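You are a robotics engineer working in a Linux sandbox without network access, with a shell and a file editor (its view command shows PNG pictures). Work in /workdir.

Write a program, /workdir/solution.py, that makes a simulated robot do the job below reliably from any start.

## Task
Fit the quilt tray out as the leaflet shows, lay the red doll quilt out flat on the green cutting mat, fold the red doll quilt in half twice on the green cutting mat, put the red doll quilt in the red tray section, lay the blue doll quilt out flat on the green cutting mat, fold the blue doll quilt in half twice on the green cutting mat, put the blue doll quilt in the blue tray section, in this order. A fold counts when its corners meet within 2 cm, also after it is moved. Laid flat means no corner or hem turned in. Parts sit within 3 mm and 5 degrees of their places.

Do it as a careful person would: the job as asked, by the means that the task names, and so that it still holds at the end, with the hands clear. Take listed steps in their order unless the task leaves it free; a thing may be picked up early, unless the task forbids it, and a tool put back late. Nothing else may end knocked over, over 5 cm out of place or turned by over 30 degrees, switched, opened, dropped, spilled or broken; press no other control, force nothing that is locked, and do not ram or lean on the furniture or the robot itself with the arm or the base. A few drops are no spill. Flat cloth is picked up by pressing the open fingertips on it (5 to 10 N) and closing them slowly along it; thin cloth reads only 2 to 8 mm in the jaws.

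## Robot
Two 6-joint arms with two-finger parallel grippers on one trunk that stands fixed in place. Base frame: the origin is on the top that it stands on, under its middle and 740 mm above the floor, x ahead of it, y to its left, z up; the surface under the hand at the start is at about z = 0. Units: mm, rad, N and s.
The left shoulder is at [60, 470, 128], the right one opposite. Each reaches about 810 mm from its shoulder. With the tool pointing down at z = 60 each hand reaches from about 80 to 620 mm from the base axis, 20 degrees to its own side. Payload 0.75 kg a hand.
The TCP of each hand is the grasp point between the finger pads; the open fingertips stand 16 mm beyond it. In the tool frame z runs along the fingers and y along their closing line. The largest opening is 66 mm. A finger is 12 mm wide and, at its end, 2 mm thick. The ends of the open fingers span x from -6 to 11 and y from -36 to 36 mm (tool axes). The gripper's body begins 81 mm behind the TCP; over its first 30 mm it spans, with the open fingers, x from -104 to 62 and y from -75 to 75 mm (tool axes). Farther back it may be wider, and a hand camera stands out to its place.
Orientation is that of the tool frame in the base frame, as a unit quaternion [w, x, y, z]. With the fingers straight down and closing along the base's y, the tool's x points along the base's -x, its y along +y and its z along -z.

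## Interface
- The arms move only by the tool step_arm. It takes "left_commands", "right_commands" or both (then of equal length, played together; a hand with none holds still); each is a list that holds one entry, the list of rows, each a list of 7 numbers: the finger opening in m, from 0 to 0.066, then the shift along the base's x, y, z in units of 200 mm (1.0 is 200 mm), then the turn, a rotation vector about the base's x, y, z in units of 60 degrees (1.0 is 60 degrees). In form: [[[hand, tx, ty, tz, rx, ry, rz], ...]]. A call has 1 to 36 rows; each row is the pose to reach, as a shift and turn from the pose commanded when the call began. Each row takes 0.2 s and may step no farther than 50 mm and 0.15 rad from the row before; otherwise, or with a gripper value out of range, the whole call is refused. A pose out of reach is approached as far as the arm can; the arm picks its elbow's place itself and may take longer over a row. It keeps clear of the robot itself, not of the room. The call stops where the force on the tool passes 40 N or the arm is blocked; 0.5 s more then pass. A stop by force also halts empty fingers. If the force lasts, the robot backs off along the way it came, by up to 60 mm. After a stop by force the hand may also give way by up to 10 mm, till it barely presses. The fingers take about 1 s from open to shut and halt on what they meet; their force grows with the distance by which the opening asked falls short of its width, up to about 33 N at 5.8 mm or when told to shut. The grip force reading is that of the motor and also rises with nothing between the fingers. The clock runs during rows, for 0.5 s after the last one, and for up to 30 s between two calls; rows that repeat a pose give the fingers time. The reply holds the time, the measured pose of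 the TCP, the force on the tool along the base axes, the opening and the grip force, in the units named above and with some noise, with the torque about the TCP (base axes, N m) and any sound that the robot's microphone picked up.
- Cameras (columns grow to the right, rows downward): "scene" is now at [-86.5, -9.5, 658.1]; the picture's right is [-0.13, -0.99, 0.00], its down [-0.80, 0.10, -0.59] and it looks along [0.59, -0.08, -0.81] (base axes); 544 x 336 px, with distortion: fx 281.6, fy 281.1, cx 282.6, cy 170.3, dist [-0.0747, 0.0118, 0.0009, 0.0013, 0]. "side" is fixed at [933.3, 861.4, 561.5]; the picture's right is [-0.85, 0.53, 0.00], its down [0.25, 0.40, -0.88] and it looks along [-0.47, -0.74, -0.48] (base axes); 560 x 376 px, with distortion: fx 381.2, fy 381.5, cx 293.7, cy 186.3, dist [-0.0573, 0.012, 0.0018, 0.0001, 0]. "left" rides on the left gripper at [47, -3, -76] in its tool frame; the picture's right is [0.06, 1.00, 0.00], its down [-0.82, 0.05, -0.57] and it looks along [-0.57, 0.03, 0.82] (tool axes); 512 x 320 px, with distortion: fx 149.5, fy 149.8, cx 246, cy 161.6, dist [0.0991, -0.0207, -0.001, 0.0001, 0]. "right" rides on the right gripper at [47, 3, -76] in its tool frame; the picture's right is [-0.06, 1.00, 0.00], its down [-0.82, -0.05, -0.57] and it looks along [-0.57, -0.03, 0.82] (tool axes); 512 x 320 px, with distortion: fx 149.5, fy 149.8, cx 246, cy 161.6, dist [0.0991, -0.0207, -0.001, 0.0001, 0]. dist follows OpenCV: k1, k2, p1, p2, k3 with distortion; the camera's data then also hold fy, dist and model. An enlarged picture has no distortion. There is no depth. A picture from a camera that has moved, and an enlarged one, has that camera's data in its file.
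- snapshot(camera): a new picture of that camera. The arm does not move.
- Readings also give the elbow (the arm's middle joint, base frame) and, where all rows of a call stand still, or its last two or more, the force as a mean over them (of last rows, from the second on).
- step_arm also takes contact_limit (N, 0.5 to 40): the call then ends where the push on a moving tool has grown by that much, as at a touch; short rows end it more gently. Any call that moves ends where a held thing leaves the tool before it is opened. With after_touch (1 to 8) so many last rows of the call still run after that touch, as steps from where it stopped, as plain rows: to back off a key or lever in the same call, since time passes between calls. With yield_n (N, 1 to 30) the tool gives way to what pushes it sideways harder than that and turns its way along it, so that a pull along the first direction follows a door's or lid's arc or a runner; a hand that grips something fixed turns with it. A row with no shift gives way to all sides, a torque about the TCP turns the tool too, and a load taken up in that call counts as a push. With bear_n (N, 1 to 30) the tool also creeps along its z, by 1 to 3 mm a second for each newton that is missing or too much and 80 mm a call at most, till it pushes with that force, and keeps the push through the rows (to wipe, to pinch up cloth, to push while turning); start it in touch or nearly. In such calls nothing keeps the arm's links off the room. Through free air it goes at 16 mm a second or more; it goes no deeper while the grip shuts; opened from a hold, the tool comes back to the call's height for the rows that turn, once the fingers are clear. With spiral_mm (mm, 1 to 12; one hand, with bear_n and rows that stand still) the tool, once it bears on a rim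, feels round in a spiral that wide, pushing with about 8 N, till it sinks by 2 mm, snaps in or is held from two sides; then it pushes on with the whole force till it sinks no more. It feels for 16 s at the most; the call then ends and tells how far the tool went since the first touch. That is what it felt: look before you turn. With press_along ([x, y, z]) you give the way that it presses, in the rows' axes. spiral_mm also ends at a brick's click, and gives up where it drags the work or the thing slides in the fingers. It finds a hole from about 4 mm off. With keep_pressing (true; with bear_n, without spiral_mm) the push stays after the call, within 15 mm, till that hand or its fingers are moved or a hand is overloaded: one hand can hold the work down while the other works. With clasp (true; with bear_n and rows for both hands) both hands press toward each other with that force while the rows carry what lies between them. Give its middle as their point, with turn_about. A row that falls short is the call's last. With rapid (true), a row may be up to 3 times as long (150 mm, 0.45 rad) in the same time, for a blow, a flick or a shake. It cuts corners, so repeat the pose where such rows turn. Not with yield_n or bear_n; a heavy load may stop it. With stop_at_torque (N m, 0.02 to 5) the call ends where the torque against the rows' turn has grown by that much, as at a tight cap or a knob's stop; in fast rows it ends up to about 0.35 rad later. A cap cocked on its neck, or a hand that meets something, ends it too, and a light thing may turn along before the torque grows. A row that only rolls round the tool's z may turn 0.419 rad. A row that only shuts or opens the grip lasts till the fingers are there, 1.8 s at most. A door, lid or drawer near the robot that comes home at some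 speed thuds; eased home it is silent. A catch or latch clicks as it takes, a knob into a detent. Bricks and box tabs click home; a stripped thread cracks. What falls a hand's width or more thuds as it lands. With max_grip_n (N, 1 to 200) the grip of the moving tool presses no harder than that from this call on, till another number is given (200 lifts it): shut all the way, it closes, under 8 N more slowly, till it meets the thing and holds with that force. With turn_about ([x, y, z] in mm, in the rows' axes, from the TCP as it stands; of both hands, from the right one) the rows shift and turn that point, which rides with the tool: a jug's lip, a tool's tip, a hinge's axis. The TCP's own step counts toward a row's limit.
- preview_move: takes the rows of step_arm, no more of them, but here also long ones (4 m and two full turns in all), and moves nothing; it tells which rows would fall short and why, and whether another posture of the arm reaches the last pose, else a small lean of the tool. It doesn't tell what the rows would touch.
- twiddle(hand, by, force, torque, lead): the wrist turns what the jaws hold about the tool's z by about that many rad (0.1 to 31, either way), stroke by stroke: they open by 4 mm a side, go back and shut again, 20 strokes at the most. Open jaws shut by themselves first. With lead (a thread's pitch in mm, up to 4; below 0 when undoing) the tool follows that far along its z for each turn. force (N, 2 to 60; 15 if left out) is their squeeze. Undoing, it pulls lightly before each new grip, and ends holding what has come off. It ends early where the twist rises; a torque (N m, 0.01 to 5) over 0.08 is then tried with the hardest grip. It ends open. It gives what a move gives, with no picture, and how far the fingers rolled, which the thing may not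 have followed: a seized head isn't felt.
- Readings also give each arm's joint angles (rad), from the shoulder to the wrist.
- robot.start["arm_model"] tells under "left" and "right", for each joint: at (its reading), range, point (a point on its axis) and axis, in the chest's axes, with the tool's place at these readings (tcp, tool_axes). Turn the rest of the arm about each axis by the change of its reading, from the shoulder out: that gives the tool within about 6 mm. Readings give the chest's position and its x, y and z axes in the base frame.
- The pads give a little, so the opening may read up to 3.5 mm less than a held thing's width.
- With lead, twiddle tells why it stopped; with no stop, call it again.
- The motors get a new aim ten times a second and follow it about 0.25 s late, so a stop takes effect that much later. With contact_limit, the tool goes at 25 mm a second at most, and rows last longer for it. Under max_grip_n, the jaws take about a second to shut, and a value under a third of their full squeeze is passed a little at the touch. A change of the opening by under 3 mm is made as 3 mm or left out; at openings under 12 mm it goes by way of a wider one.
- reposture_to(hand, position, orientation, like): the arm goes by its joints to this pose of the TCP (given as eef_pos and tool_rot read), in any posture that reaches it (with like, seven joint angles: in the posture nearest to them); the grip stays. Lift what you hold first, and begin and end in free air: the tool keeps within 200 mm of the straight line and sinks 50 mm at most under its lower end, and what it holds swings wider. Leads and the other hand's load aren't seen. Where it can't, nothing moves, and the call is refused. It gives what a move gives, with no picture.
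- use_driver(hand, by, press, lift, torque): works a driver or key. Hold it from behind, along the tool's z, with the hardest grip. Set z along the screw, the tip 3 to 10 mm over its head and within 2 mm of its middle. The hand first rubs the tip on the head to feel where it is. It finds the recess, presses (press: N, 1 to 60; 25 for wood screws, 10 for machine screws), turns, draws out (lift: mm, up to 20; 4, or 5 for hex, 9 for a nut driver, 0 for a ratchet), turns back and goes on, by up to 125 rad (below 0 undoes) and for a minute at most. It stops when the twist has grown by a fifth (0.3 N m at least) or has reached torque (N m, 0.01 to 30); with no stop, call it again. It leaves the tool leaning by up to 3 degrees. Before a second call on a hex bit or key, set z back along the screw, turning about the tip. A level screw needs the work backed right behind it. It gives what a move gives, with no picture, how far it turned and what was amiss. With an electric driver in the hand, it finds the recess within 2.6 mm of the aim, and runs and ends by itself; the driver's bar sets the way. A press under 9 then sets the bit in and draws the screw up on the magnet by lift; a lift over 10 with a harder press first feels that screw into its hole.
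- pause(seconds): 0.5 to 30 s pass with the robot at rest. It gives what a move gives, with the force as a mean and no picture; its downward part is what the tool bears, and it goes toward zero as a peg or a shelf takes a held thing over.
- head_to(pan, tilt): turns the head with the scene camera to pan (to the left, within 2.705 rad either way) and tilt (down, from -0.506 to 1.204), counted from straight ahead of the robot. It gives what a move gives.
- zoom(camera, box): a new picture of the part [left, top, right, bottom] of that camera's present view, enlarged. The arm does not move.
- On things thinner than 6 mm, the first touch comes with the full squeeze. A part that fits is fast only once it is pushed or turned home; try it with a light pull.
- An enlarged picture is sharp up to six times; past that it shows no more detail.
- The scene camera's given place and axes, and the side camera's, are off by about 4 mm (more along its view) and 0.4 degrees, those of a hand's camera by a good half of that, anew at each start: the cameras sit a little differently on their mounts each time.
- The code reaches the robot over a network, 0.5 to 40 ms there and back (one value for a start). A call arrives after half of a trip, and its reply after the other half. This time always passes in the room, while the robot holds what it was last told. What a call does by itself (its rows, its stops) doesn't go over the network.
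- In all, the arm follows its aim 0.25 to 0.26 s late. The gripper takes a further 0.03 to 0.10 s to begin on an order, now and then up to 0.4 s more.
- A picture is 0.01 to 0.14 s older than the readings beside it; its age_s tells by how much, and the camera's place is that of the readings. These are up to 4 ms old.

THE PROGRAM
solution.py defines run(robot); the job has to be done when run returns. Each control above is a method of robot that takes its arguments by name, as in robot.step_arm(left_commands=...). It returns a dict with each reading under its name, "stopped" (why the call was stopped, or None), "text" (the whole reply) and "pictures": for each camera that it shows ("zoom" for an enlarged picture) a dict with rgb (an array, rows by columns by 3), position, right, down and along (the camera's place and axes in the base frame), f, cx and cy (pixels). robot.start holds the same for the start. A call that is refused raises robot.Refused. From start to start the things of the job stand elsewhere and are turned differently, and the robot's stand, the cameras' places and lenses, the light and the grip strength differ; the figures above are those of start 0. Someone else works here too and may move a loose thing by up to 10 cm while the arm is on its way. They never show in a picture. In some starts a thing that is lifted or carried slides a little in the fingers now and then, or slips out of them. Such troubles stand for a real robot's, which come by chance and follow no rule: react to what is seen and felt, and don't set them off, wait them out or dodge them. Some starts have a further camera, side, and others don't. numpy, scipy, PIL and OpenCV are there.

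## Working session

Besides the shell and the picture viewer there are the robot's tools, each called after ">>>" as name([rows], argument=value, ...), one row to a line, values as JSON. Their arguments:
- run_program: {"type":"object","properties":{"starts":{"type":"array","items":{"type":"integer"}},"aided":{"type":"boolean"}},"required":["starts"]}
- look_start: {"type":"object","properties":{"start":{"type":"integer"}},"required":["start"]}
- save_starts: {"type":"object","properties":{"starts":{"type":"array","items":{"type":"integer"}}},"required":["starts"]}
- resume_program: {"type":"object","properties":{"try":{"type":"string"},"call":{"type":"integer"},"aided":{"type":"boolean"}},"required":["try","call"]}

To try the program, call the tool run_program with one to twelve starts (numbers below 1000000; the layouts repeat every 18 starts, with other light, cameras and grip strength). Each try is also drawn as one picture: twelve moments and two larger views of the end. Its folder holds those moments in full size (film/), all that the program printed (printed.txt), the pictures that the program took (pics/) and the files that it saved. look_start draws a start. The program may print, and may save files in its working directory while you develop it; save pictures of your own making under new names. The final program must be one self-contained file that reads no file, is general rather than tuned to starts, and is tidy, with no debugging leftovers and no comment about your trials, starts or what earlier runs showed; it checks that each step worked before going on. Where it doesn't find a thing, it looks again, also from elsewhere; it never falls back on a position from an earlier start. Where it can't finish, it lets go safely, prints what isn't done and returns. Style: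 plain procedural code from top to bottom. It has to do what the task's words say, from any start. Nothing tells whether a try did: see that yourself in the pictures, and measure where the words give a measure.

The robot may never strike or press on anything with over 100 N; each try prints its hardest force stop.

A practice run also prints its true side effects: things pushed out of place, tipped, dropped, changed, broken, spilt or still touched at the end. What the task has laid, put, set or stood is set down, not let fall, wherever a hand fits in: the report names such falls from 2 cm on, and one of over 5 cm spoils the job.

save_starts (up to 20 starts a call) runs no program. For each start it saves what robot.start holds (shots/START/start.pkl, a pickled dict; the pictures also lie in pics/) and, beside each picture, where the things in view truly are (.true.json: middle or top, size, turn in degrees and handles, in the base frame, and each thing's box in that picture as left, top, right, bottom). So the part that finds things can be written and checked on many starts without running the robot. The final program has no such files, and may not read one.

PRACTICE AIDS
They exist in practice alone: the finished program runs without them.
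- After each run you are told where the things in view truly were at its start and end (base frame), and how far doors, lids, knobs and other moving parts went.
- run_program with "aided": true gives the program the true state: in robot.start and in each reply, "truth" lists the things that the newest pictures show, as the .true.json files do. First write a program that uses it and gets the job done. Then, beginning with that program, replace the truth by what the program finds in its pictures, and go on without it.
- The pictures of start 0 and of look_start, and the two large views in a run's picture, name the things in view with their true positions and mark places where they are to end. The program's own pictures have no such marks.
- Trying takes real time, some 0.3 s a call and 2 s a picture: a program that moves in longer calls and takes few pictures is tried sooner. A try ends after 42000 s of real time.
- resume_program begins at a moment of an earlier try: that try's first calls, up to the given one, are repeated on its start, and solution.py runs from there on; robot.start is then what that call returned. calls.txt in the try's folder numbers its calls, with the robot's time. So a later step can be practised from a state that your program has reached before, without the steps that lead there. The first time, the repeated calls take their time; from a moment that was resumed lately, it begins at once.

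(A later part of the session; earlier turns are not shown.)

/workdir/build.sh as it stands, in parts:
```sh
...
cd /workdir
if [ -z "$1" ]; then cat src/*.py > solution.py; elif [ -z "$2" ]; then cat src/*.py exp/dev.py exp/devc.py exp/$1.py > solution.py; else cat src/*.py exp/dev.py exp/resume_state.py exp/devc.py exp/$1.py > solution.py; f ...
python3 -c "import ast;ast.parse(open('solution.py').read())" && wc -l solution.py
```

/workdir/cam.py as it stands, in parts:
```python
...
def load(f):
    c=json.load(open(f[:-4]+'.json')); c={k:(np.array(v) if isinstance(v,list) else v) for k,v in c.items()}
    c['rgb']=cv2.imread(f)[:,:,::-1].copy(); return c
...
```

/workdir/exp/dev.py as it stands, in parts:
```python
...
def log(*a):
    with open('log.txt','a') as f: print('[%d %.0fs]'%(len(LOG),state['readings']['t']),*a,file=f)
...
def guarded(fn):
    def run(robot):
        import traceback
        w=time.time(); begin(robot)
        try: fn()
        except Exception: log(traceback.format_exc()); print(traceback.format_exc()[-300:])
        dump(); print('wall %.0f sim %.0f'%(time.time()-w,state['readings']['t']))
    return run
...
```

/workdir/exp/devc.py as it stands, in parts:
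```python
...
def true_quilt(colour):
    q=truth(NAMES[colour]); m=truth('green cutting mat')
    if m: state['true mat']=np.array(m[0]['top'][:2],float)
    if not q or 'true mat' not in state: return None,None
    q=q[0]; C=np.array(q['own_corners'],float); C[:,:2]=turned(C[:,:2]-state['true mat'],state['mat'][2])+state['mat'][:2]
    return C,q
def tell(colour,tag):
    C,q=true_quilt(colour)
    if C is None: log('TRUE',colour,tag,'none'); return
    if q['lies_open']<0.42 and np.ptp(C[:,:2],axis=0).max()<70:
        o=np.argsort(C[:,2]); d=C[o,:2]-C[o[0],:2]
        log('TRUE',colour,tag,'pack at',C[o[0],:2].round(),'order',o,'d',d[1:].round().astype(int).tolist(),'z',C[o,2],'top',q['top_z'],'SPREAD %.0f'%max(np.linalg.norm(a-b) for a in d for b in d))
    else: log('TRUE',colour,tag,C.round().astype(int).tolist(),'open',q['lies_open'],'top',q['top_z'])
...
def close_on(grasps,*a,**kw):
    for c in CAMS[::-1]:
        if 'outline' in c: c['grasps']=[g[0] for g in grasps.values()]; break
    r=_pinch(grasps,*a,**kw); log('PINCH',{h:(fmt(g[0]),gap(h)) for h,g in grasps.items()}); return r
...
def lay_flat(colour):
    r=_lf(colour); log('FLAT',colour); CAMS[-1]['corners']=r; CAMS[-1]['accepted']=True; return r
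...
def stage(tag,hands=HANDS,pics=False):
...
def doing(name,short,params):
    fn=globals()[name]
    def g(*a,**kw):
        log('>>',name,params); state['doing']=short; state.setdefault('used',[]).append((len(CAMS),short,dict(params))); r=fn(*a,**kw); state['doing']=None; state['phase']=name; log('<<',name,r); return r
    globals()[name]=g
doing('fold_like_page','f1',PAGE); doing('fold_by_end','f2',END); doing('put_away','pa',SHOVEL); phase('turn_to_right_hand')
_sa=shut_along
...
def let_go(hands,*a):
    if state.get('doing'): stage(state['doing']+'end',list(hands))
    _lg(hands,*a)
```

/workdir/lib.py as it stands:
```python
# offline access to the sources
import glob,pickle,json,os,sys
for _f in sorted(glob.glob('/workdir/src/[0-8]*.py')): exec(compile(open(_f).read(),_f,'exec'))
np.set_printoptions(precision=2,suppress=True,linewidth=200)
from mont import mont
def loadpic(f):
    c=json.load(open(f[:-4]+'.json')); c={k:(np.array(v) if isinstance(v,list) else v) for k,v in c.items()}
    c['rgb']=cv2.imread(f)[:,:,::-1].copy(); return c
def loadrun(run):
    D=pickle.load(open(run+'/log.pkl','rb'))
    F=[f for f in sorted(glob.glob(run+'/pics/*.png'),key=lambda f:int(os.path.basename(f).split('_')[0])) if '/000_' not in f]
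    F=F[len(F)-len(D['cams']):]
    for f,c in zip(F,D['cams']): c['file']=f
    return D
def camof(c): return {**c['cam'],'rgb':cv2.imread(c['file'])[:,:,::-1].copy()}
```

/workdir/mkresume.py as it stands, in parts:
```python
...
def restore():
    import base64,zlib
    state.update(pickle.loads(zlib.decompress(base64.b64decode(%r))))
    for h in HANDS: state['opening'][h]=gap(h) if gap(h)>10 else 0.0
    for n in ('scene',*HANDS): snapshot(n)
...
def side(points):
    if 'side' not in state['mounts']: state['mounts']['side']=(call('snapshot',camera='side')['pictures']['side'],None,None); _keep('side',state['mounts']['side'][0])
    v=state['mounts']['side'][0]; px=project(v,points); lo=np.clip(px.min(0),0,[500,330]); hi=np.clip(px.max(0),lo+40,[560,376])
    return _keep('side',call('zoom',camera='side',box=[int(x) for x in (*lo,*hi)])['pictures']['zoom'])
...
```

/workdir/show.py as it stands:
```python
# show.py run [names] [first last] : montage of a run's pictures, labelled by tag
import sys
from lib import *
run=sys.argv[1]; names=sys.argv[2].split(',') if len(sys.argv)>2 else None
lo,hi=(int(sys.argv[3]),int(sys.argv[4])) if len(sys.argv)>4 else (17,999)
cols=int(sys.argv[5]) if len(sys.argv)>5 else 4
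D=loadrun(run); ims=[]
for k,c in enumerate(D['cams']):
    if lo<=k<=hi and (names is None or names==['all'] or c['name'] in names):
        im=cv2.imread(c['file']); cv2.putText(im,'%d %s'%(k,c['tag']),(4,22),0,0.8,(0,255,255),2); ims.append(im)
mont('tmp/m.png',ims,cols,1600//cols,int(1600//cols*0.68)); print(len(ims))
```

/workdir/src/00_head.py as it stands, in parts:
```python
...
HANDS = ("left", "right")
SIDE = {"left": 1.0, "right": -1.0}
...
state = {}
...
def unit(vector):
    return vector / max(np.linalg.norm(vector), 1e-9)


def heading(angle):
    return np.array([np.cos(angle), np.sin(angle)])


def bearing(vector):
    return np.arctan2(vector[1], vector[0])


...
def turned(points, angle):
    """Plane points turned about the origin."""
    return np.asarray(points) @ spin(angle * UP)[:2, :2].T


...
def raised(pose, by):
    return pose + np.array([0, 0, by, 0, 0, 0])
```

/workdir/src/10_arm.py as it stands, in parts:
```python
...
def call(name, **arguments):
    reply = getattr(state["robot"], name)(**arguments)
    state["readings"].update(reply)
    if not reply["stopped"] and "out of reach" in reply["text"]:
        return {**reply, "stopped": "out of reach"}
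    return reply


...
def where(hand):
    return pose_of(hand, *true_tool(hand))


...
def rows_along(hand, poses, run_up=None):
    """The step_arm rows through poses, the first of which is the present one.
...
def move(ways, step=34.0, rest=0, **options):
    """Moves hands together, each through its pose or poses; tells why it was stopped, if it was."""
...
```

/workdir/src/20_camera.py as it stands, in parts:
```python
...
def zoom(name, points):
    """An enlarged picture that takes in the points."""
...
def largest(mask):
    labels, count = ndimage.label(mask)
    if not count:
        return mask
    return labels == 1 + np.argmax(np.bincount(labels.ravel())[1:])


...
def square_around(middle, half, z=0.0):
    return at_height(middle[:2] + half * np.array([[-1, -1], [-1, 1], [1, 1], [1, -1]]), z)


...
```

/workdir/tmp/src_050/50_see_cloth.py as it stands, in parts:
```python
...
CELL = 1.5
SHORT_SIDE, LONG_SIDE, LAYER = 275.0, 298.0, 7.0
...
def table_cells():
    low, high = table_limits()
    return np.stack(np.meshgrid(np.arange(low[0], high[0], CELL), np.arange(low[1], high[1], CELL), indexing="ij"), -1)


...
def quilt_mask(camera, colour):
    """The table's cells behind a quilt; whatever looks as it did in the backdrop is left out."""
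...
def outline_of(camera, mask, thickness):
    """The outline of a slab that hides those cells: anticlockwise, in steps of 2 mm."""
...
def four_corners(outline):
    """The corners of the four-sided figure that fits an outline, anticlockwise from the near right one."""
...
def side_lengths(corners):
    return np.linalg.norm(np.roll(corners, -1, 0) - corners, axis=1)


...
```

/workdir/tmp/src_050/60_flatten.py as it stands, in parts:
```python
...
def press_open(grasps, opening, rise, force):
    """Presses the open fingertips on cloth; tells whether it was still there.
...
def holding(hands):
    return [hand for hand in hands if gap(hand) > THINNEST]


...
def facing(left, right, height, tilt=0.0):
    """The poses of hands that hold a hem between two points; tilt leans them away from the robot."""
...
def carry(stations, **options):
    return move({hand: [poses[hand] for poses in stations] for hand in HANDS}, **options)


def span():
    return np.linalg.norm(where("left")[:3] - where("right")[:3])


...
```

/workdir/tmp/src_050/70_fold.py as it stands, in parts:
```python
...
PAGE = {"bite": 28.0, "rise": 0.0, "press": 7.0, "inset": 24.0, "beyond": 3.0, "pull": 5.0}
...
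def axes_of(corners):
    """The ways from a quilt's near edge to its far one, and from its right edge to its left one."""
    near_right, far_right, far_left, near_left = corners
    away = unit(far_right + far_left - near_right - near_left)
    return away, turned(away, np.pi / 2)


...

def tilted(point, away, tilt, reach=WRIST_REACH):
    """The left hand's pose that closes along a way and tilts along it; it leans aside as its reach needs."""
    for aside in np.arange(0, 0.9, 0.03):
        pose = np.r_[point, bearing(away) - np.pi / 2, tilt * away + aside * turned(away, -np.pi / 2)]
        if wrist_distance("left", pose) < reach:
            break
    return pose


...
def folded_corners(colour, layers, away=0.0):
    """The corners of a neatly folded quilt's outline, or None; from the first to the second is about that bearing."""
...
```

```bash
cd /workdir && cp -r src tmp/src_053 && python3 - <<'EOF'
s=open('src/70_fold.py').read()
new='''
DRAPE = {"bite": 40.0, "inset": 22.0, "beyond": 42.0, "height": 8.0, "line": np.pi / 2, "middle": (-95, 15), "left": 10.0, "right": 4.0}


def lower_corners(colour, hem, away):
    """The left and right corner of a hem that lies on the mat about there, while the hands hold the quilt up."""
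    camera = zoom("scene", square_around(hem + 40 * away, 190))
    mask = largest(quilt_mask(camera, colour) & ((table_cells() - hem) @ away < 75))
    if mask.sum() * CELL ** 2 < 8000:
        return None
    corners = turned(four_corners(turned(outline_of(camera, mask, LAYER), -bearing(away))), bearing(away))
    return dict(zip(HANDS, corners[[3, 0]]))


def open_along(grasps, opening):
    """Opens the fingers while the inner ones stay in their places, and lifts the hands."""
    openings = np.linspace(0, opening, 8)
    commands = {}
    for hand, inward in grasps.items():
        rows = rows_along(hand, [where(hand) - np.r_[inward * width / 2, 0, 0, 0, 0] for width in openings])
        commands[hand + "_commands"] = [[[width / 1000, *row[1:]] for width, row in zip(openings[1:], rows)]]
        state["opening"][hand] = opening
    call("step_arm", **commands)
    move({hand: raised(where(hand), 70) for hand in grasps}, step=15)


def fold_by_hem(colour, corners):
    """Hangs a flat quilt from its near hem, lays its lower half down away from the robot and the upper half back on it."""
    away, leftward = axes_of(corners)
    near, depth = dict(zip(HANDS, corners[[3, 0]])), side_lengths(corners)[::2].mean()
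    depth = SHORT_SIDE if depth < side_lengths(corners)[1::2].mean() else LONG_SIDE
    grasps = {hand: (np.r_[near[hand] + DRAPE["bite"] * away - SIDE[hand] * DRAPE["inset"] * leftward, 0,
                           bearing(-SIDE[hand] * leftward), 0, 0], away) for hand in HANDS}
    if not press_open(grasps, DRAPE["bite"] + 12, 0.0, 5.0):
        return False
    close_on(grasps, DRAPE["bite"] + 12, 0.0)
    inset = {hand: (where(hand)[:2] - near[hand]) @ leftward for hand in HANDS}
    width, drop, half = span(), depth - DRAPE["beyond"], depth / 2 - DRAPE["beyond"]
    move({hand: raised(where(hand), 70) for hand in HANDS}, step=20)
    leftward = heading(DRAPE["line"])
    away = turned(leftward, -np.pi / 2)
    hem = state["mat"][:2] + DRAPE["middle"] - depth / 4 * away

    def station(x, z, tilt):
        return facing(hem + x * away + width / 2 * leftward, hem + x * away - width / 2 * leftward, z, tilt)

    carry([station(0, 200, 0), station(-25, drop + 25, -0.2)], rest=3)
    way = ((5, drop - 8, -0.3), (70, drop - 30, -0.3), (125, 0.68 * drop, -0.3), (depth / 2 + 18, half + 8, -0.2))
    carry([station(*place) for place in way], step=22)
    lower = lower_corners(colour, hem, away)
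    if lower is None or len(holding(HANDS)) < 2:
        let_go(HANDS)
        return False
    leftward = unit(lower["left"] - lower["right"])
    away = turned(leftward, -np.pi / 2)
    ends = [lower[hand] + (inset[hand] - DRAPE[hand]) * leftward + DRAPE["beyond"] * away for hand in HANDS]
    way = ((1.0, 0.95, 0), (0.55, 0.8, 0.2), (0.22, 0.55, 0.25), (0.05, 0.25, 0.15))
    carry([facing(*(ends + share * half * away), height * half, tilt) for share, height, tilt in way], step=15)
    for _ in range(2):
        carry([facing(*ends, DRAPE["height"])], step=5, rest=1)
    open_along({hand: away for hand in HANDS}, DRAPE["bite"] + 12)
    return True


def tilted('''
s=s.replace('\n\ndef tilted(',new,1)
open('src/70_fold.py','w').write(s)
s=open('exp/devc.py').read()
s=s.replace("doing('fold_like_page','f1',PAGE);","doing('fold_by_hem','f1',DRAPE);")
s+='''
_oa=open_along
def open_along(grasps,*a):
    if state.get('doing'): stage(state['doing']+'end',list(grasps))
    _oa(grasps,*a)
_lc=lower_corners
def lower_corners(colour,hem,away):
    state['tag']='f1mid'; r=_lc(colour,hem,away); CAMS[-1].update(C=true_quilt(colour)[0],stage='f1mid',lower=r); tell(colour,'mid'); log('LOWER',r)
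    if state.get('pics'): side(square_around(hem+70*away,160,40))
    return r
'''
open('exp/devc.py','w').write(s)
EOF
cat > exp/j1.py <<'EOF'
def main():
    restore(); state['colour']='red'; state['pics']=True; state['tried']={'red':[],'blue':[]}
    for k in range(3):
        fold_by_hem('red',lay_flat('red')); folded_corners('red',2); side(square_around(state['mat']+[-90,0,0],170,10))
run=guarded(main)
EOF
./build.sh j1 r
```

```text
1929 solution.py
```

>>> resume_program(try="031_start2", call=82, aided=true)

```text
start 2: the program ran to its end; ended at 431 s after 171 calls; force stops 0; side effects: none; picture: runs/054_start2/film.png
truly, at the start (base frame, mm): oak quilt tray middle [382.0, -418.0, 25.0], turned -91.0 degrees; tray divider middle [291.0, -233.0, 36.0], turned 0.0 degrees; cedar block middle [421.0, -234.0, 24.0], turned 0.0 degrees; lavender block middle [481.0, -234.0, 24.0], turned 0.0 degrees; cedar block middle [541.0, -234.0, 24.0], turned 0.0 degrees; red doll quilt middle [298.0, 218.0, 20.0], its own corners [[296.0, 214.0, 3.0], [377.0, 276.0, 10.0], [418.0, 149.0, 22.0], [221.0, 128.0, 3.0]], 35% lying open; green cutting mat top [380.0, -50.0, 0.0], turned -90.0 degrees; red tray section top [278.0, -416.0, 6.0], turned -91.0 degrees; blue doll quilt middle [548.0, 211.0, 22.0], its own corners [[460.0, 215.0, 3.0], [576.0, 277.0, 3.0], [668.0, 195.0, 9.0], [546.0, 214.0, 74.0]], 28% lying open; blue tray section top [486.0, -420.0, 6.0], turned -91.0 degrees; fittings holder middle [376.0, -233.0, 10.0], turned -90.0 degrees
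truly, at the end (base frame, mm): oak quilt tray middle [382.0, -418.0, 25.0], turned -91.0 degrees; tray divider middle [291.0, -233.0, 36.0], turned 0.0 degrees; cedar block middle [421.0, -234.0, 24.0], turned 0.0 degrees; lavender block middle [481.0, -234.0, 24.0], turned 0.0 degrees; cedar block middle [541.0, -234.0, 24.0], turned 0.0 degrees; red doll quilt middle [264.0, -38.0, 6.0], its own corners [[195.0, 112.0, 3.0], [194.0, -183.0, 7.0], [212.0, -189.0, 6.0], [211.0, 100.0, 9.0]], 52% lying open; green cutting mat top [380.0, -50.0, 0.0], turned -90.0 degrees; red tray section top [278.0, -416.0, 6.0], turned -91.0 degrees; blue doll quilt middle [548.0, 211.0, 22.0], its own corners [[460.0, 215.0, 3.0], [576.0, 277.0, 3.0], [668.0, 195.0, 9.0], [546.0, 214.0, 74.0]], 28% lying open; blue tray section top [486.0, -420.0, 6.0], turned -91.0 degrees; fittings holder middle [376.0, -233.0, 10.0], turned -90.0 degrees
wall 1826 sim 431
```

```bash
cd /workdir; grep -v "  pic" runs/054*/log.txt | cut -c1-230 | head -90; python3 show.py runs/054_start2 side 0 999 4
```

```text
[4 148s] TRUE red  [[170, 112, 3], [189, -181, 7], [467, -167, 6], [444, 128, 13]] open 1.0 top 13.0
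[4 148s] SEEN [[191, -186], [468, -170], [449, 130], [179, 114]] [278. 300. 271. 301.] rough 6
[4 148s] >> lay_by_hem
[5 152s]   move left (442.6 106.1 35.0 | -86.8 0.0 0.0) err (0.1 2.5 -3.3 | 0.4 -0.7 0.3) F [1.3, -1.2, 2.8] gap 38.0 
[5 152s]   move right (456.5 -147.0 35.0 | 93.2 0.0 0.0) err (-1.7 -2.1 -3.3 | -0.0 -0.8 -0.2) F [1.5, 0.7, 3.2] gap 38.4 
[7 153s]   move left (442.6 106.1 9.0 | -86.8 0.0 0.0) err (1.7 2.4 -2.0 | 0.2 -0.2 0.5) F [0.8, -1.3, 3.0] gap 38.0 
[7 153s]   move right (456.5 -147.0 9.0 | 93.2 0.0 0.0) err (1.0 -1.7 -1.7 | -0.2 -0.1 -0.3) F [0.0, -0.6, 2.9] gap 38.4 
[8 155s]   hold left {'bear_n': 5.0, 'press_along': [0, 0, -1]} (444.8 107.7 2.8 | -86.7 0.1 0.1) F [1.2, -0.6, 10.1] gap 38.4 0.6 
[8 155s]   hold right {'bear_n': 5.0, 'press_along': [0, 0, -1]} (458.4 -147.9 3.7 | 93.0 0.2 -0.1) F [1.8, 0.6, 10.0] gap 38.8 0.3 
[9 157s] PINCH {'left': ('(423.6 105.1 0.0 | -86.8 0.0 -0.0)', 3.0), 'right': ('(437.6 -148.0 0.0 | 93.2 -0.0 0.0)', 5.3)}
[10 158s]   move left (427.8 106.8 74.3 | -86.4 0.2 0.0) err (-3.7 -2.0 -6.6 | -0.4 -0.5 0.5) F [0.9, -1.0, -4.4] gap 2.7 
[10 158s]   move right (441.3 -148.5 74.6 | 92.8 0.7 -0.1) err (-2.9 1.8 -8.6 | 0.5 -1.0 -0.7) F [1.2, 1.3, -4.8] gap 5.3 
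[11 161s]   move left (479.0 100.7 330.0 | -90.0 22.9 0.0) err (3.8 -4.1 -1.9 | -0.7 10.2 -9.8) F [3.2, -4.3, 0.3] gap 2.3 
[11 161s]   move right (479.0 -151.2 330.0 | 90.0 22.9 0.0) err (4.9 3.5 4.8 | 0.3 5.8 4.7) F [-8.1, -8.6, -8.5] gap 5.3 
[12 162s]   move left (482.8 103.4 327.9 | -90.7 33.1 -9.8) err (1.6 -1.8 2.7 | -0.2 0.7 -0.4) F [11.9, -13.7, 9.6] gap 2.3 
[12 162s]   move right (484.0 -154.5 334.9 | 90.3 28.7 4.7) err (1.1 2.0 -1.9 | 0.2 0.8 0.6) F [11.5, 13.1, 9.4] gap 5.3 
[13 163s]   move left (534.0 101.8 272.0 | -90.0 22.9 0.0) err (-3.0 0.8 1.5 | 0.0 11.0 -9.1) F [0.6, -1.2, 2.9] gap 2.3 
[13 163s]   move right (534.0 -152.3 272.0 | 90.0 22.9 0.0) err (-2.7 -1.1 -0.3 | 0.0 4.7 3.7) F [-10.4, -8.7, -7.4] gap 5.3 
[14 168s]   move left (233.0 101.8 12.0 | -90.0 22.9 0.0) err (-4.3 6.3 7.4 | -0.0 1.0 -0.1) F [0.8, -5.0, 2.9] gap 2.3 
[14 168s]   move right (233.0 -152.3 12.0 | 90.0 22.9 0.0) err (-4.2 -4.0 9.0 | 0.3 1.1 0.2) F [0.2, 4.4, 2.9] gap 5.3 
[15 169s]   hold left {} (229.5 110.4 17.2 | -90.0 23.9 0.5) F [0.1, 0.6, 1.6] gap 24.3 0.1 
[15 169s]   hold right {} (229.4 -160.3 18.6 | 89.9 23.9 -0.4) F [-0.2, 1.6, 3.5] gap 24.3 0.0 
[16 170s]   move left (205.2 109.9 72.1 | -90.0 23.9 0.5) err (3.4 -0.9 0.6 | 0.2 -0.1 0.3) F [0.8, -0.1, -5.0] gap 24.3 
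[16 170s]   move right (205.2 -159.9 73.4 | 89.9 23.9 -0.4) err (1.6 0.1 0.1 | -0.0 -0.2 -0.1) F [0.3, 1.0, -4.5] gap 24.3 
[17 176s]   move left (250.0 490.0 200.0 | 0.0 0.0 0.0) err (0.2 -4.3 1.7 | 0.7 -0.2 0.2) F [-4.1, -0.8, -3.8] gap 24.3 
[17 176s]   move right (250.0 -490.0 200.0 | 0.0 0.0 0.0) err (-0.9 4.5 0.1 | -0.5 -0.4 -0.7) F [-4.2, -0.1, -4.7] gap 24.3 
[18 176s] TRUE red lay_by_hem [[489, 109, 3], [470, -189, 3], [196, -175, 3], [210, 121, 4]] open 1.0 top 9.0
[18 176s] SEEN [[196, -175], [472, -189], [491, 109], [214, 124]] [277. 299. 278. 299.] rough 4
[18 176s] FLAT red
[18 176s] >> fold_by_hem {'bite': 40.0, 'inset': 22.0, 'beyond': 42.0, 'height': 8.0, 'line': 1.5707963267948966, 'middle': (-95, 15), 'left': 10.0, 'right': 4.0}
[19 180s]   move left (227.1 100.9 35.0 | -93.0 0.0 0.0) err (0.7 4.5 -2.3 | 0.2 -0.3 0.0) F [1.0, -0.5, 3.8] gap 52.4 
[19 180s]   move right (210.8 -153.5 35.0 | 87.0 0.0 0.0) err (-0.4 -6.4 1.9 | -0.2 -0.4 0.0) F [0.7, 0.5, 3.4] gap 52.1 
[21 181s]   move left (227.1 100.9 9.0 | -93.0 0.0 0.0) err (-0.8 -0.1 -0.5 | -0.0 -0.1 -0.2) F [0.9, -0.8, 3.0] gap 52.4 
[21 181s]   move right (210.8 -153.5 9.0 | 87.0 0.0 0.0) err (1.0 -0.3 -0.9 | -0.3 -0.2 0.2) F [1.1, 0.7, 2.9] gap 52.1 
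[22 183s]   hold left {'bear_n': 5.0, 'press_along': [0, 0, -1]} (227.0 99.8 3.3 | -92.8 0.1 -0.4) F [-1.2, 2.7, 8.7] gap 52.4 0.0 
[22 183s]   hold right {'bear_n': 5.0, 'press_along': [0, 0, -1]} (212.0 -153.3 4.5 | 86.5 -0.1 0.2) F [-0.3, -1.8, 8.5] gap 52.1 0.0 
[24 185s] TRUE red f1shut [[482, 109, 3], [464, -190, 3], [229, -167, 1], [245, 112, 6]] open 0.92 top 22.0
[24 185s] STAGE f1shut [('l', [248, 95, 5], [(3, [17, -3, -1]), (0, [29, 233, 1])], 7.6), ('r', [235, -152, 5], [(2, [15, 5, 4]), (1, [28, -231, 2])], 6.8)]
[26 185s] PINCH {'left': ('(253.1 99.6 0.0 | -93.0 0.0 0.0)', 7.6), 'right': ('(236.8 -154.8 0.0 | 87.0 0.0 0.0)', 6.8)}
[27 187s]   move left (247.6 94.7 75.1 | -93.6 -0.2 -0.5) err (3.0 2.7 -5.0 | 0.4 -0.1 0.4) F [0.6, -1.5, -3.9] gap 4.2 
[27 187s]   move right (234.8 -152.2 75.1 | 87.6 0.0 0.5) err (2.0 -1.5 -3.5 | -0.6 -0.1 -0.5) F [0.0, 0.1, -5.4] gap 6.5 
[28 189s]   move left (180.3 85.4 258.0 | -90.0 -11.5 -0.0) err (3.8 -0.8 0.4 | -0.0 0.2 0.3) F [-3.9, 8.7, -7.1] gap 4.2 
[28 189s]   move right (180.3 -161.9 258.0 | 90.0 -11.5 0.0) err (1.6 1.9 -0.1 | -0.0 -0.1 -0.1) F [-2.8, -6.1, -5.4] gap 6.5 
[29 192s]   move left (360.8 85.4 103.5 | -90.0 -11.5 -0.0) err (-3.9 0.6 -1.3 | 0.2 -0.4 -0.2) F [1.0, -1.8, 3.6] gap 3.8 
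[29 192s]   move right (360.8 -161.9 103.5 | 90.0 -11.5 0.0) err (-1.6 -1.4 0.4 | -0.1 -0.6 0.3) F [0.7, 1.4, 2.9] gap 6.1 
[30 192s] TRUE red mid [[187, 109, 3], [187, -188, 7], [355, -177, 99], [356, 103, 104]] open 0.68 top 118.0
[30 192s] LOWER {'left': array([183.5, 110.7]), 'right': array([ 188.5, -188.6])}
[32 195s]   move left (230.9 74.3 23.9 | -89.0 8.6 -0.7) err (0.8 1.8 1.9 | -0.4 0.6 0.1) F [0.5, -0.7, 3.0] gap 3.8 
[32 195s]   move right (234.9 -167.3 23.9 | 91.0 8.6 1.0) err (1.0 -2.4 2.0 | 0.2 0.5 -0.3) F [-0.3, 1.3, 3.7] gap 6.5 
[33 196s]   move left (226.1 74.2 8.0 | -89.0 0.0 -0.8) err (1.9 -1.7 2.1 | 0.2 0.2 -0.6) F [-2.7, 6.1, 3.0] gap 3.8 
[33 196s]   move right (230.2 -167.4 8.0 | 91.0 -0.0 0.8) err (0.7 0.7 0.8 | -0.4 0.3 0.5) F [-1.5, -4.6, 3.3] gap 6.1 
[34 197s]   move left (226.1 74.2 8.0 | -89.0 0.0 -0.8) err (1.1 -0.1 0.1 | 0.2 -0.0 -0.0) F [1.0, -1.2, 3.5] gap 3.8 
[34 197s]   move right (230.2 -167.4 8.0 | 91.0 -0.0 0.8) err (0.6 0.7 0.7 | -0.2 0.0 0.2) F [-2.0, -5.5, 3.3] gap 6.1 
[35 197s] TRUE red f1end [[185, 112, 4], [187, -186, 7], [228, -181, 3], [225, 91, 10]] open 0.53 top 24.0
[35 197s] STAGE f1end [('l', [227, 74, 8], [(3, [17, -2, -2]), (0, [39, -41, 4])], 3.8), ('r', [231, -167, 9], [(2, [14, 3, 5]), (1, [19, 44, 1])], 6.1)]
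[38 201s]   move left (202.3 75.5 78.0 | -89.1 -0.1 -0.5) err (-3.0 -0.9 -4.0 | 0.3 -0.0 0.3) F [0.9, -0.9, -5.1] gap 52.4 
[38 201s]   move right (206.9 -166.0 79.7 | 91.3 0.0 0.8) err (-3.2 -2.0 -3.2 | -0.0 -0.2 -0.1) F [1.3, 0.0, -5.0] gap 52.1 
[38 201s] << fold_by_hem True
[39 205s]   move left (250.0 490.0 200.0 | 0.0 0.0 0.0) err (-0.3 -3.8 5.1 | -0.3 0.0 0.3) F [-3.0, -1.0, -4.3] gap 52.4 
[39 205s]   move right (250.0 -490.0 200.0 | 0.0 0.0 0.0) err (-0.7 3.6 2.3 | -0.1 -0.5 -0.7) F [-3.5, 0.2, -4.2] gap 52.1 
[40 205s] TRUE red fold_by_hem [[184, 114, 3], [184, -184, 8], [209, -186, 9], [194, 92, 9]] open 0.53 top 23.0
[40 205s] SEEN [[185, -185], [321, -188], [326, 112], [186, 116]] [136. 299. 140. 301.] rough 6
[40 205s] FOLDED red 2 True
[42 205s] TRUE red fold_by_hem [[184, 114, 3], [184, -184, 8], [209, -186, 9], [194, 92, 9]] open 0.53 top 23.0
[42 205s] SEEN [[185, -188], [327, -191], [332, 113], [186, 117]] [142. 304. 146. 305.] rough 6
[42 205s] >> lay_by_hem
[43 209s]   move left (319.4 90.6 35.0 | -90.5 0.0 0.0) err (-1.4 5.5 -3.9 | 0.5 -0.9 -0.2) F [-0.1, -1.7, 3.5] gap 38.4 
[43 209s]   move right (317.0 -168.8 35.0 | 89.5 0.0 0.0) err (-1.9 -4.2 -4.0 | -0.4 -1.0 0.2) F [0.8, 0.5, 4.1] gap 38.0 
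[45 210s]   move left (319.4 90.6 9.0 | -90.5 0.0 0.0) err (-0.8 0.1 -0.5 | -0.3 -0.2 0.0) F [0.6, -1.4, 4.1] gap 38.4 
[45 210s]   move right (317.0 -168.8 9.0 | 89.5 0.0 0.0) err (0.1 0.3 0.3 | 0.4 -0.1 0.0) F [1.2, 0.7, 4.5] gap 38.0 
[46 212s]   hold left {'bear_n': 5.0, 'press_along': [0, 0, -1]} (318.6 90.3 6.1 | -90.9 -0.1 -0.0) F [1.2, 0.2, 8.4] gap 38.4 0.3 
[46 212s]   hold right {'bear_n': 5.0, 'press_along': [0, 0, -1]} (317.2 -168.0 7.0 | 89.8 0.0 0.1) F [0.7, 0.1, 8.3] gap 38.4 0.5 
[47 214s] PINCH {'left': ('(300.4 90.7 0.0 | -90.5 -0.0 -0.0)', 7.2), 'right': ('(298.0 -168.6 0.0 | 89.5 0.0 0.0)', 6.1)}
[48 216s]   move left (303.2 90.2 77.9 | -90.6 0.6 -0.6) err (-5.6 -1.2 -6.6 | -0.4 -0.6 0.7) F [0.0, -0.7, -4.0] gap 6.1 
[48 216s]   move right (301.8 -167.8 78.7 | 89.3 0.4 0.3) err (-3.8 0.1 -5.7 | 0.7 -0.3 -0.3) F [0.8, 1.7, -4.7] gap 4.2 
[49 218s]   move left (479.0 103.1 330.0 | -90.0 22.9 0.0) err (5.3 -4.7 -4.6 | -0.6 9.3 -9.0) F [-1.4, 0.2, -4.1] gap 3.4 
[49 218s]   move right (479.0 -153.6 330.0 | 90.0 22.9 0.0) err (2.9 5.1 -3.6 | 0.2 4.9 4.2) F [-8.8, -9.1, -8.3] gap 3.8 
[50 219s]   move left (484.4 104.0 325.4 | -90.6 32.2 -9.0) err (0.5 -2.1 0.0 | -0.1 1.1 -1.1) F [11.7, -13.1, 8.8] gap 3.4 
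[50 219s]   move right (481.9 -154.0 326.4 | 90.2 27.8 4.2) err (2.3 1.5 -1.6 | 0.1 0.0 -0.1) F [12.7, 12.8, 8.7] gap 3.8 
[51 221s]   move left (534.0 101.9 272.0 | -90.0 22.9 0.0) err (-4.4 0.7 3.6 | 0.1 11.6 -9.0) F [-1.4, 0.9, 1.9] gap 3.4 
[51 221s]   move right (534.0 -152.4 272.0 | 90.0 22.9 0.0) err (-2.3 -1.3 1.4 | 0.2 4.8 3.7) F [-5.3, -5.4, -2.6] gap 3.8 
[52 225s]   move left (233.0 101.9 12.0 | -90.0 22.9 0.0) err (-0.1 6.0 7.1 | -0.5 0.8 -0.2) F [-0.3, -4.3, 3.2] gap 3.4 
[52 225s]   move right (233.0 -152.4 12.0 | 90.0 22.9 0.0) err (-2.9 -3.5 9.3 | 0.0 1.1 0.1) F [-0.3, 3.6, 2.7] gap 3.8 
[53 226s]   hold left {} (233.0 110.6 17.4 | -90.4 23.6 0.4) F [0.5, -1.2, 2.8] gap 24.3 0.1 
[53 226s]   hold right {} (229.8 -159.8 18.8 | 90.1 23.9 -0.3) F [-0.1, 3.3, 3.0] gap 23.9 0.2 
[54 228s]   move left (209.0 110.3 72.4 | -90.4 23.6 0.4) err (1.7 -0.7 0.0 | 0.7 -0.2 0.1) F [1.4, -0.4, -5.0] gap 24.3 
[54 228s]   move right (205.4 -159.5 73.6 | 90.1 23.9 -0.3) err (1.4 0.7 -0.3 | -0.3 0.1 -0.4) F [0.5, 0.7, -5.2] gap 23.9 
[55 233s]   move left (250.0 490.0 200.0 | 0.0 0.0 0.0) err (-0.4 -5.0 2.2 | 0.1 -0.2 0.6) F [-3.2, -0.4, -4.7] gap 24.3 
[55 233s]   move right (250.0 -490.0 200.0 | 0.0 0.0 0.0) err (-0.6 2.4 2.0 | -0.3 -0.0 -0.2) F [-4.1, 0.2, -4.9] gap 23.9 
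[56 233s] TRUE red lay_by_hem [[281, 121, 3], [317, -170, 3], [282, -174, 3], [278, 113, 8]] open 0.41 top 27.0
13
```

View /workdir/tmp/m.png

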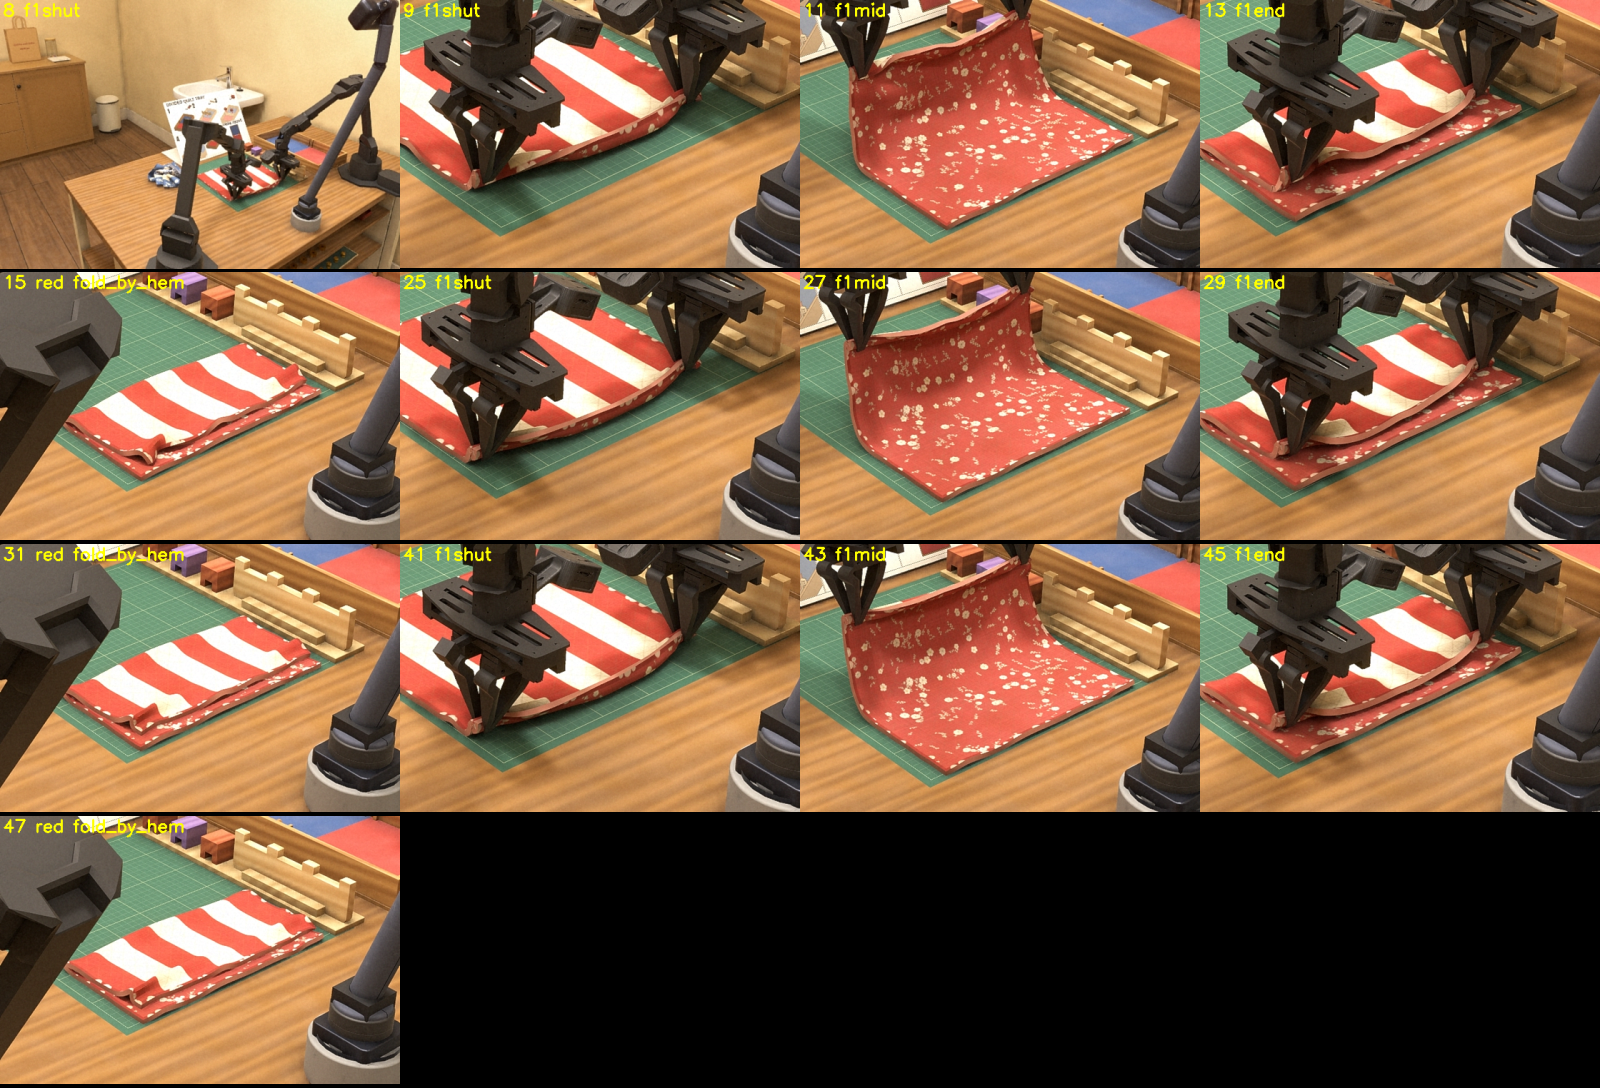

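```bash
cd /workdir; grep -E "TRUE red (f1|mid|fold_by)|STAGE|LOWER|FLAT|>> lay" runs/054*/log.txt | cut -c1-200; python3 - <<'EOF'
import pickle
D=pickle.load(open('/workdir/runs/054_start2/log.pkl','rb'))
import collections
w=collections.defaultdict(float); n=collections.Counter()
for l in D['log']: w[l['name']]+=l['wall']; n[l['name']]+=1
print(dict(w),n)
EOF
```

```text
[4 148s] >> lay_by_hem
[18 176s] FLAT red
[24 185s] TRUE red f1shut [[482, 109, 3], [464, -190, 3], [229, -167, 1], [245, 112, 6]] open 0.92 top 22.0
[24 185s] STAGE f1shut [('l', [248, 95, 5], [(3, [17, -3, -1]), (0, [29, 233, 1])], 7.6), ('r', [235, -152, 5], [(2, [15, 5, 4]), (1, [28, -231, 2])], 6.8)]
[30 192s] TRUE red mid [[187, 109, 3], [187, -188, 7], [355, -177, 99], [356, 103, 104]] open 0.68 top 118.0
[30 192s] LOWER {'left': array([183.5, 110.7]), 'right': array([ 188.5, -188.6])}
[35 197s] TRUE red f1end [[185, 112, 4], [187, -186, 7], [228, -181, 3], [225, 91, 10]] open 0.53 top 24.0
[35 197s] STAGE f1end [('l', [227, 74, 8], [(3, [17, -2, -2]), (0, [39, -41, 4])], 3.8), ('r', [231, -167, 9], [(2, [14, 3, 5]), (1, [19, 44, 1])], 6.1)]
[40 205s] TRUE red fold_by_hem [[184, 114, 3], [184, -184, 8], [209, -186, 9], [194, 92, 9]] open 0.53 top 23.0
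[42 205s] TRUE red fold_by_hem [[184, 114, 3], [184, -184, 8], [209, -186, 9], [194, 92, 9]] open 0.53 top 23.0
[42 205s] >> lay_by_hem
[56 233s] >> lay_by_hem
[70 260s] >> lay_by_hem
[84 288s] FLAT red
[90 298s] TRUE red f1shut [[465, 125, 3], [461, -175, 3], [223, -160, 2], [228, 122, 18]] open 0.91 top 18.0
[90 298s] STAGE f1shut [('l', [232, 104, 4], [(3, [18, -4, -14]), (0, [25, 233, 0])], 6.5), ('r', [227, -148, 5], [(2, [12, 4, 3]), (1, [27, -234, 2])], 6.8)]
[95 305s] TRUE red mid [[189, 113, 3], [190, -185, 5], [354, -177, 100], [357, 105, 119]] open 0.66 top 119.0
[95 305s] LOWER {'left': array([188.5, 115.1]), 'right': array([ 188.5, -186.3])}
[100 310s] TRUE red f1end [[191, 112, 3], [190, -185, 5], [228, -179, 5], [228, 96, 24]] open 0.51 top 24.0
[100 310s] STAGE f1end [('l', [231, 79, 8], [(3, [17, -3, -16]), (0, [33, -40, 5])], 6.5), ('r', [232, -166, 9], [(2, [13, 4, 4]), (1, [19, 42, 4])], 6.8)]
[105 318s] TRUE red fold_by_hem [[188, 111, 3], [184, -184, 5], [205, -188, 8], [203, 96, 9]] open 0.52 top 22.0
[107 318s] TRUE red fold_by_hem [[188, 111, 3], [184, -184, 5], [205, -188, 8], [203, 96, 9]] open 0.52 top 22.0
[107 318s] >> lay_by_hem
[121 346s] >> lay_by_hem
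[135 374s] >> lay_by_hem
[149 402s] FLAT red
[155 412s] TRUE red f1shut [[463, 132, 3], [467, -168, 3], [233, -163, 4], [231, 125, 19]] open 0.91 top 19.0
[155 412s] STAGE f1shut [('l', [235, 108, 5], [(3, [17, -4, -14]), (0, [26, 228, 1])], 6.8), ('r', [235, -146, 5], [(2, [17, 2, 1]), (1, [27, -232, 3])], 6.8)]
[160 418s] TRUE red mid [[186, 111, 3], [185, -187, 7], [357, -184, 101], [358, 107, 117]] open 0.69 top 117.0
[160 418s] LOWER {'left': array([186.1, 113.2]), 'right': array([ 183.3, -189. ])}
[165 424s] TRUE red f1end [[187, 112, 3], [188, -187, 8], [223, -185, 6], [226, 97, 23]] open 0.51 top 23.0
[165 424s] STAGE f1end [('l', [229, 81, 8], [(3, [16, -3, -15]), (0, [31, -42, 5])], 4.6), ('r', [225, -168, 8], [(2, [17, 2, 2]), (1, [19, 37, 0])], 6.5)]
[170 431s] TRUE red fold_by_hem [[185, 110, 3], [182, -185, 7], [200, -191, 6], [201, 98, 9]] open 0.52 top 22.0
{'snapshot': 3.043325424194336, 'zoom': 47.357953786849976, 'step_arm': 1768.866379737854} Counter({'step_arm': 123, 'zoom': 44, 'snapshot': 4})
```

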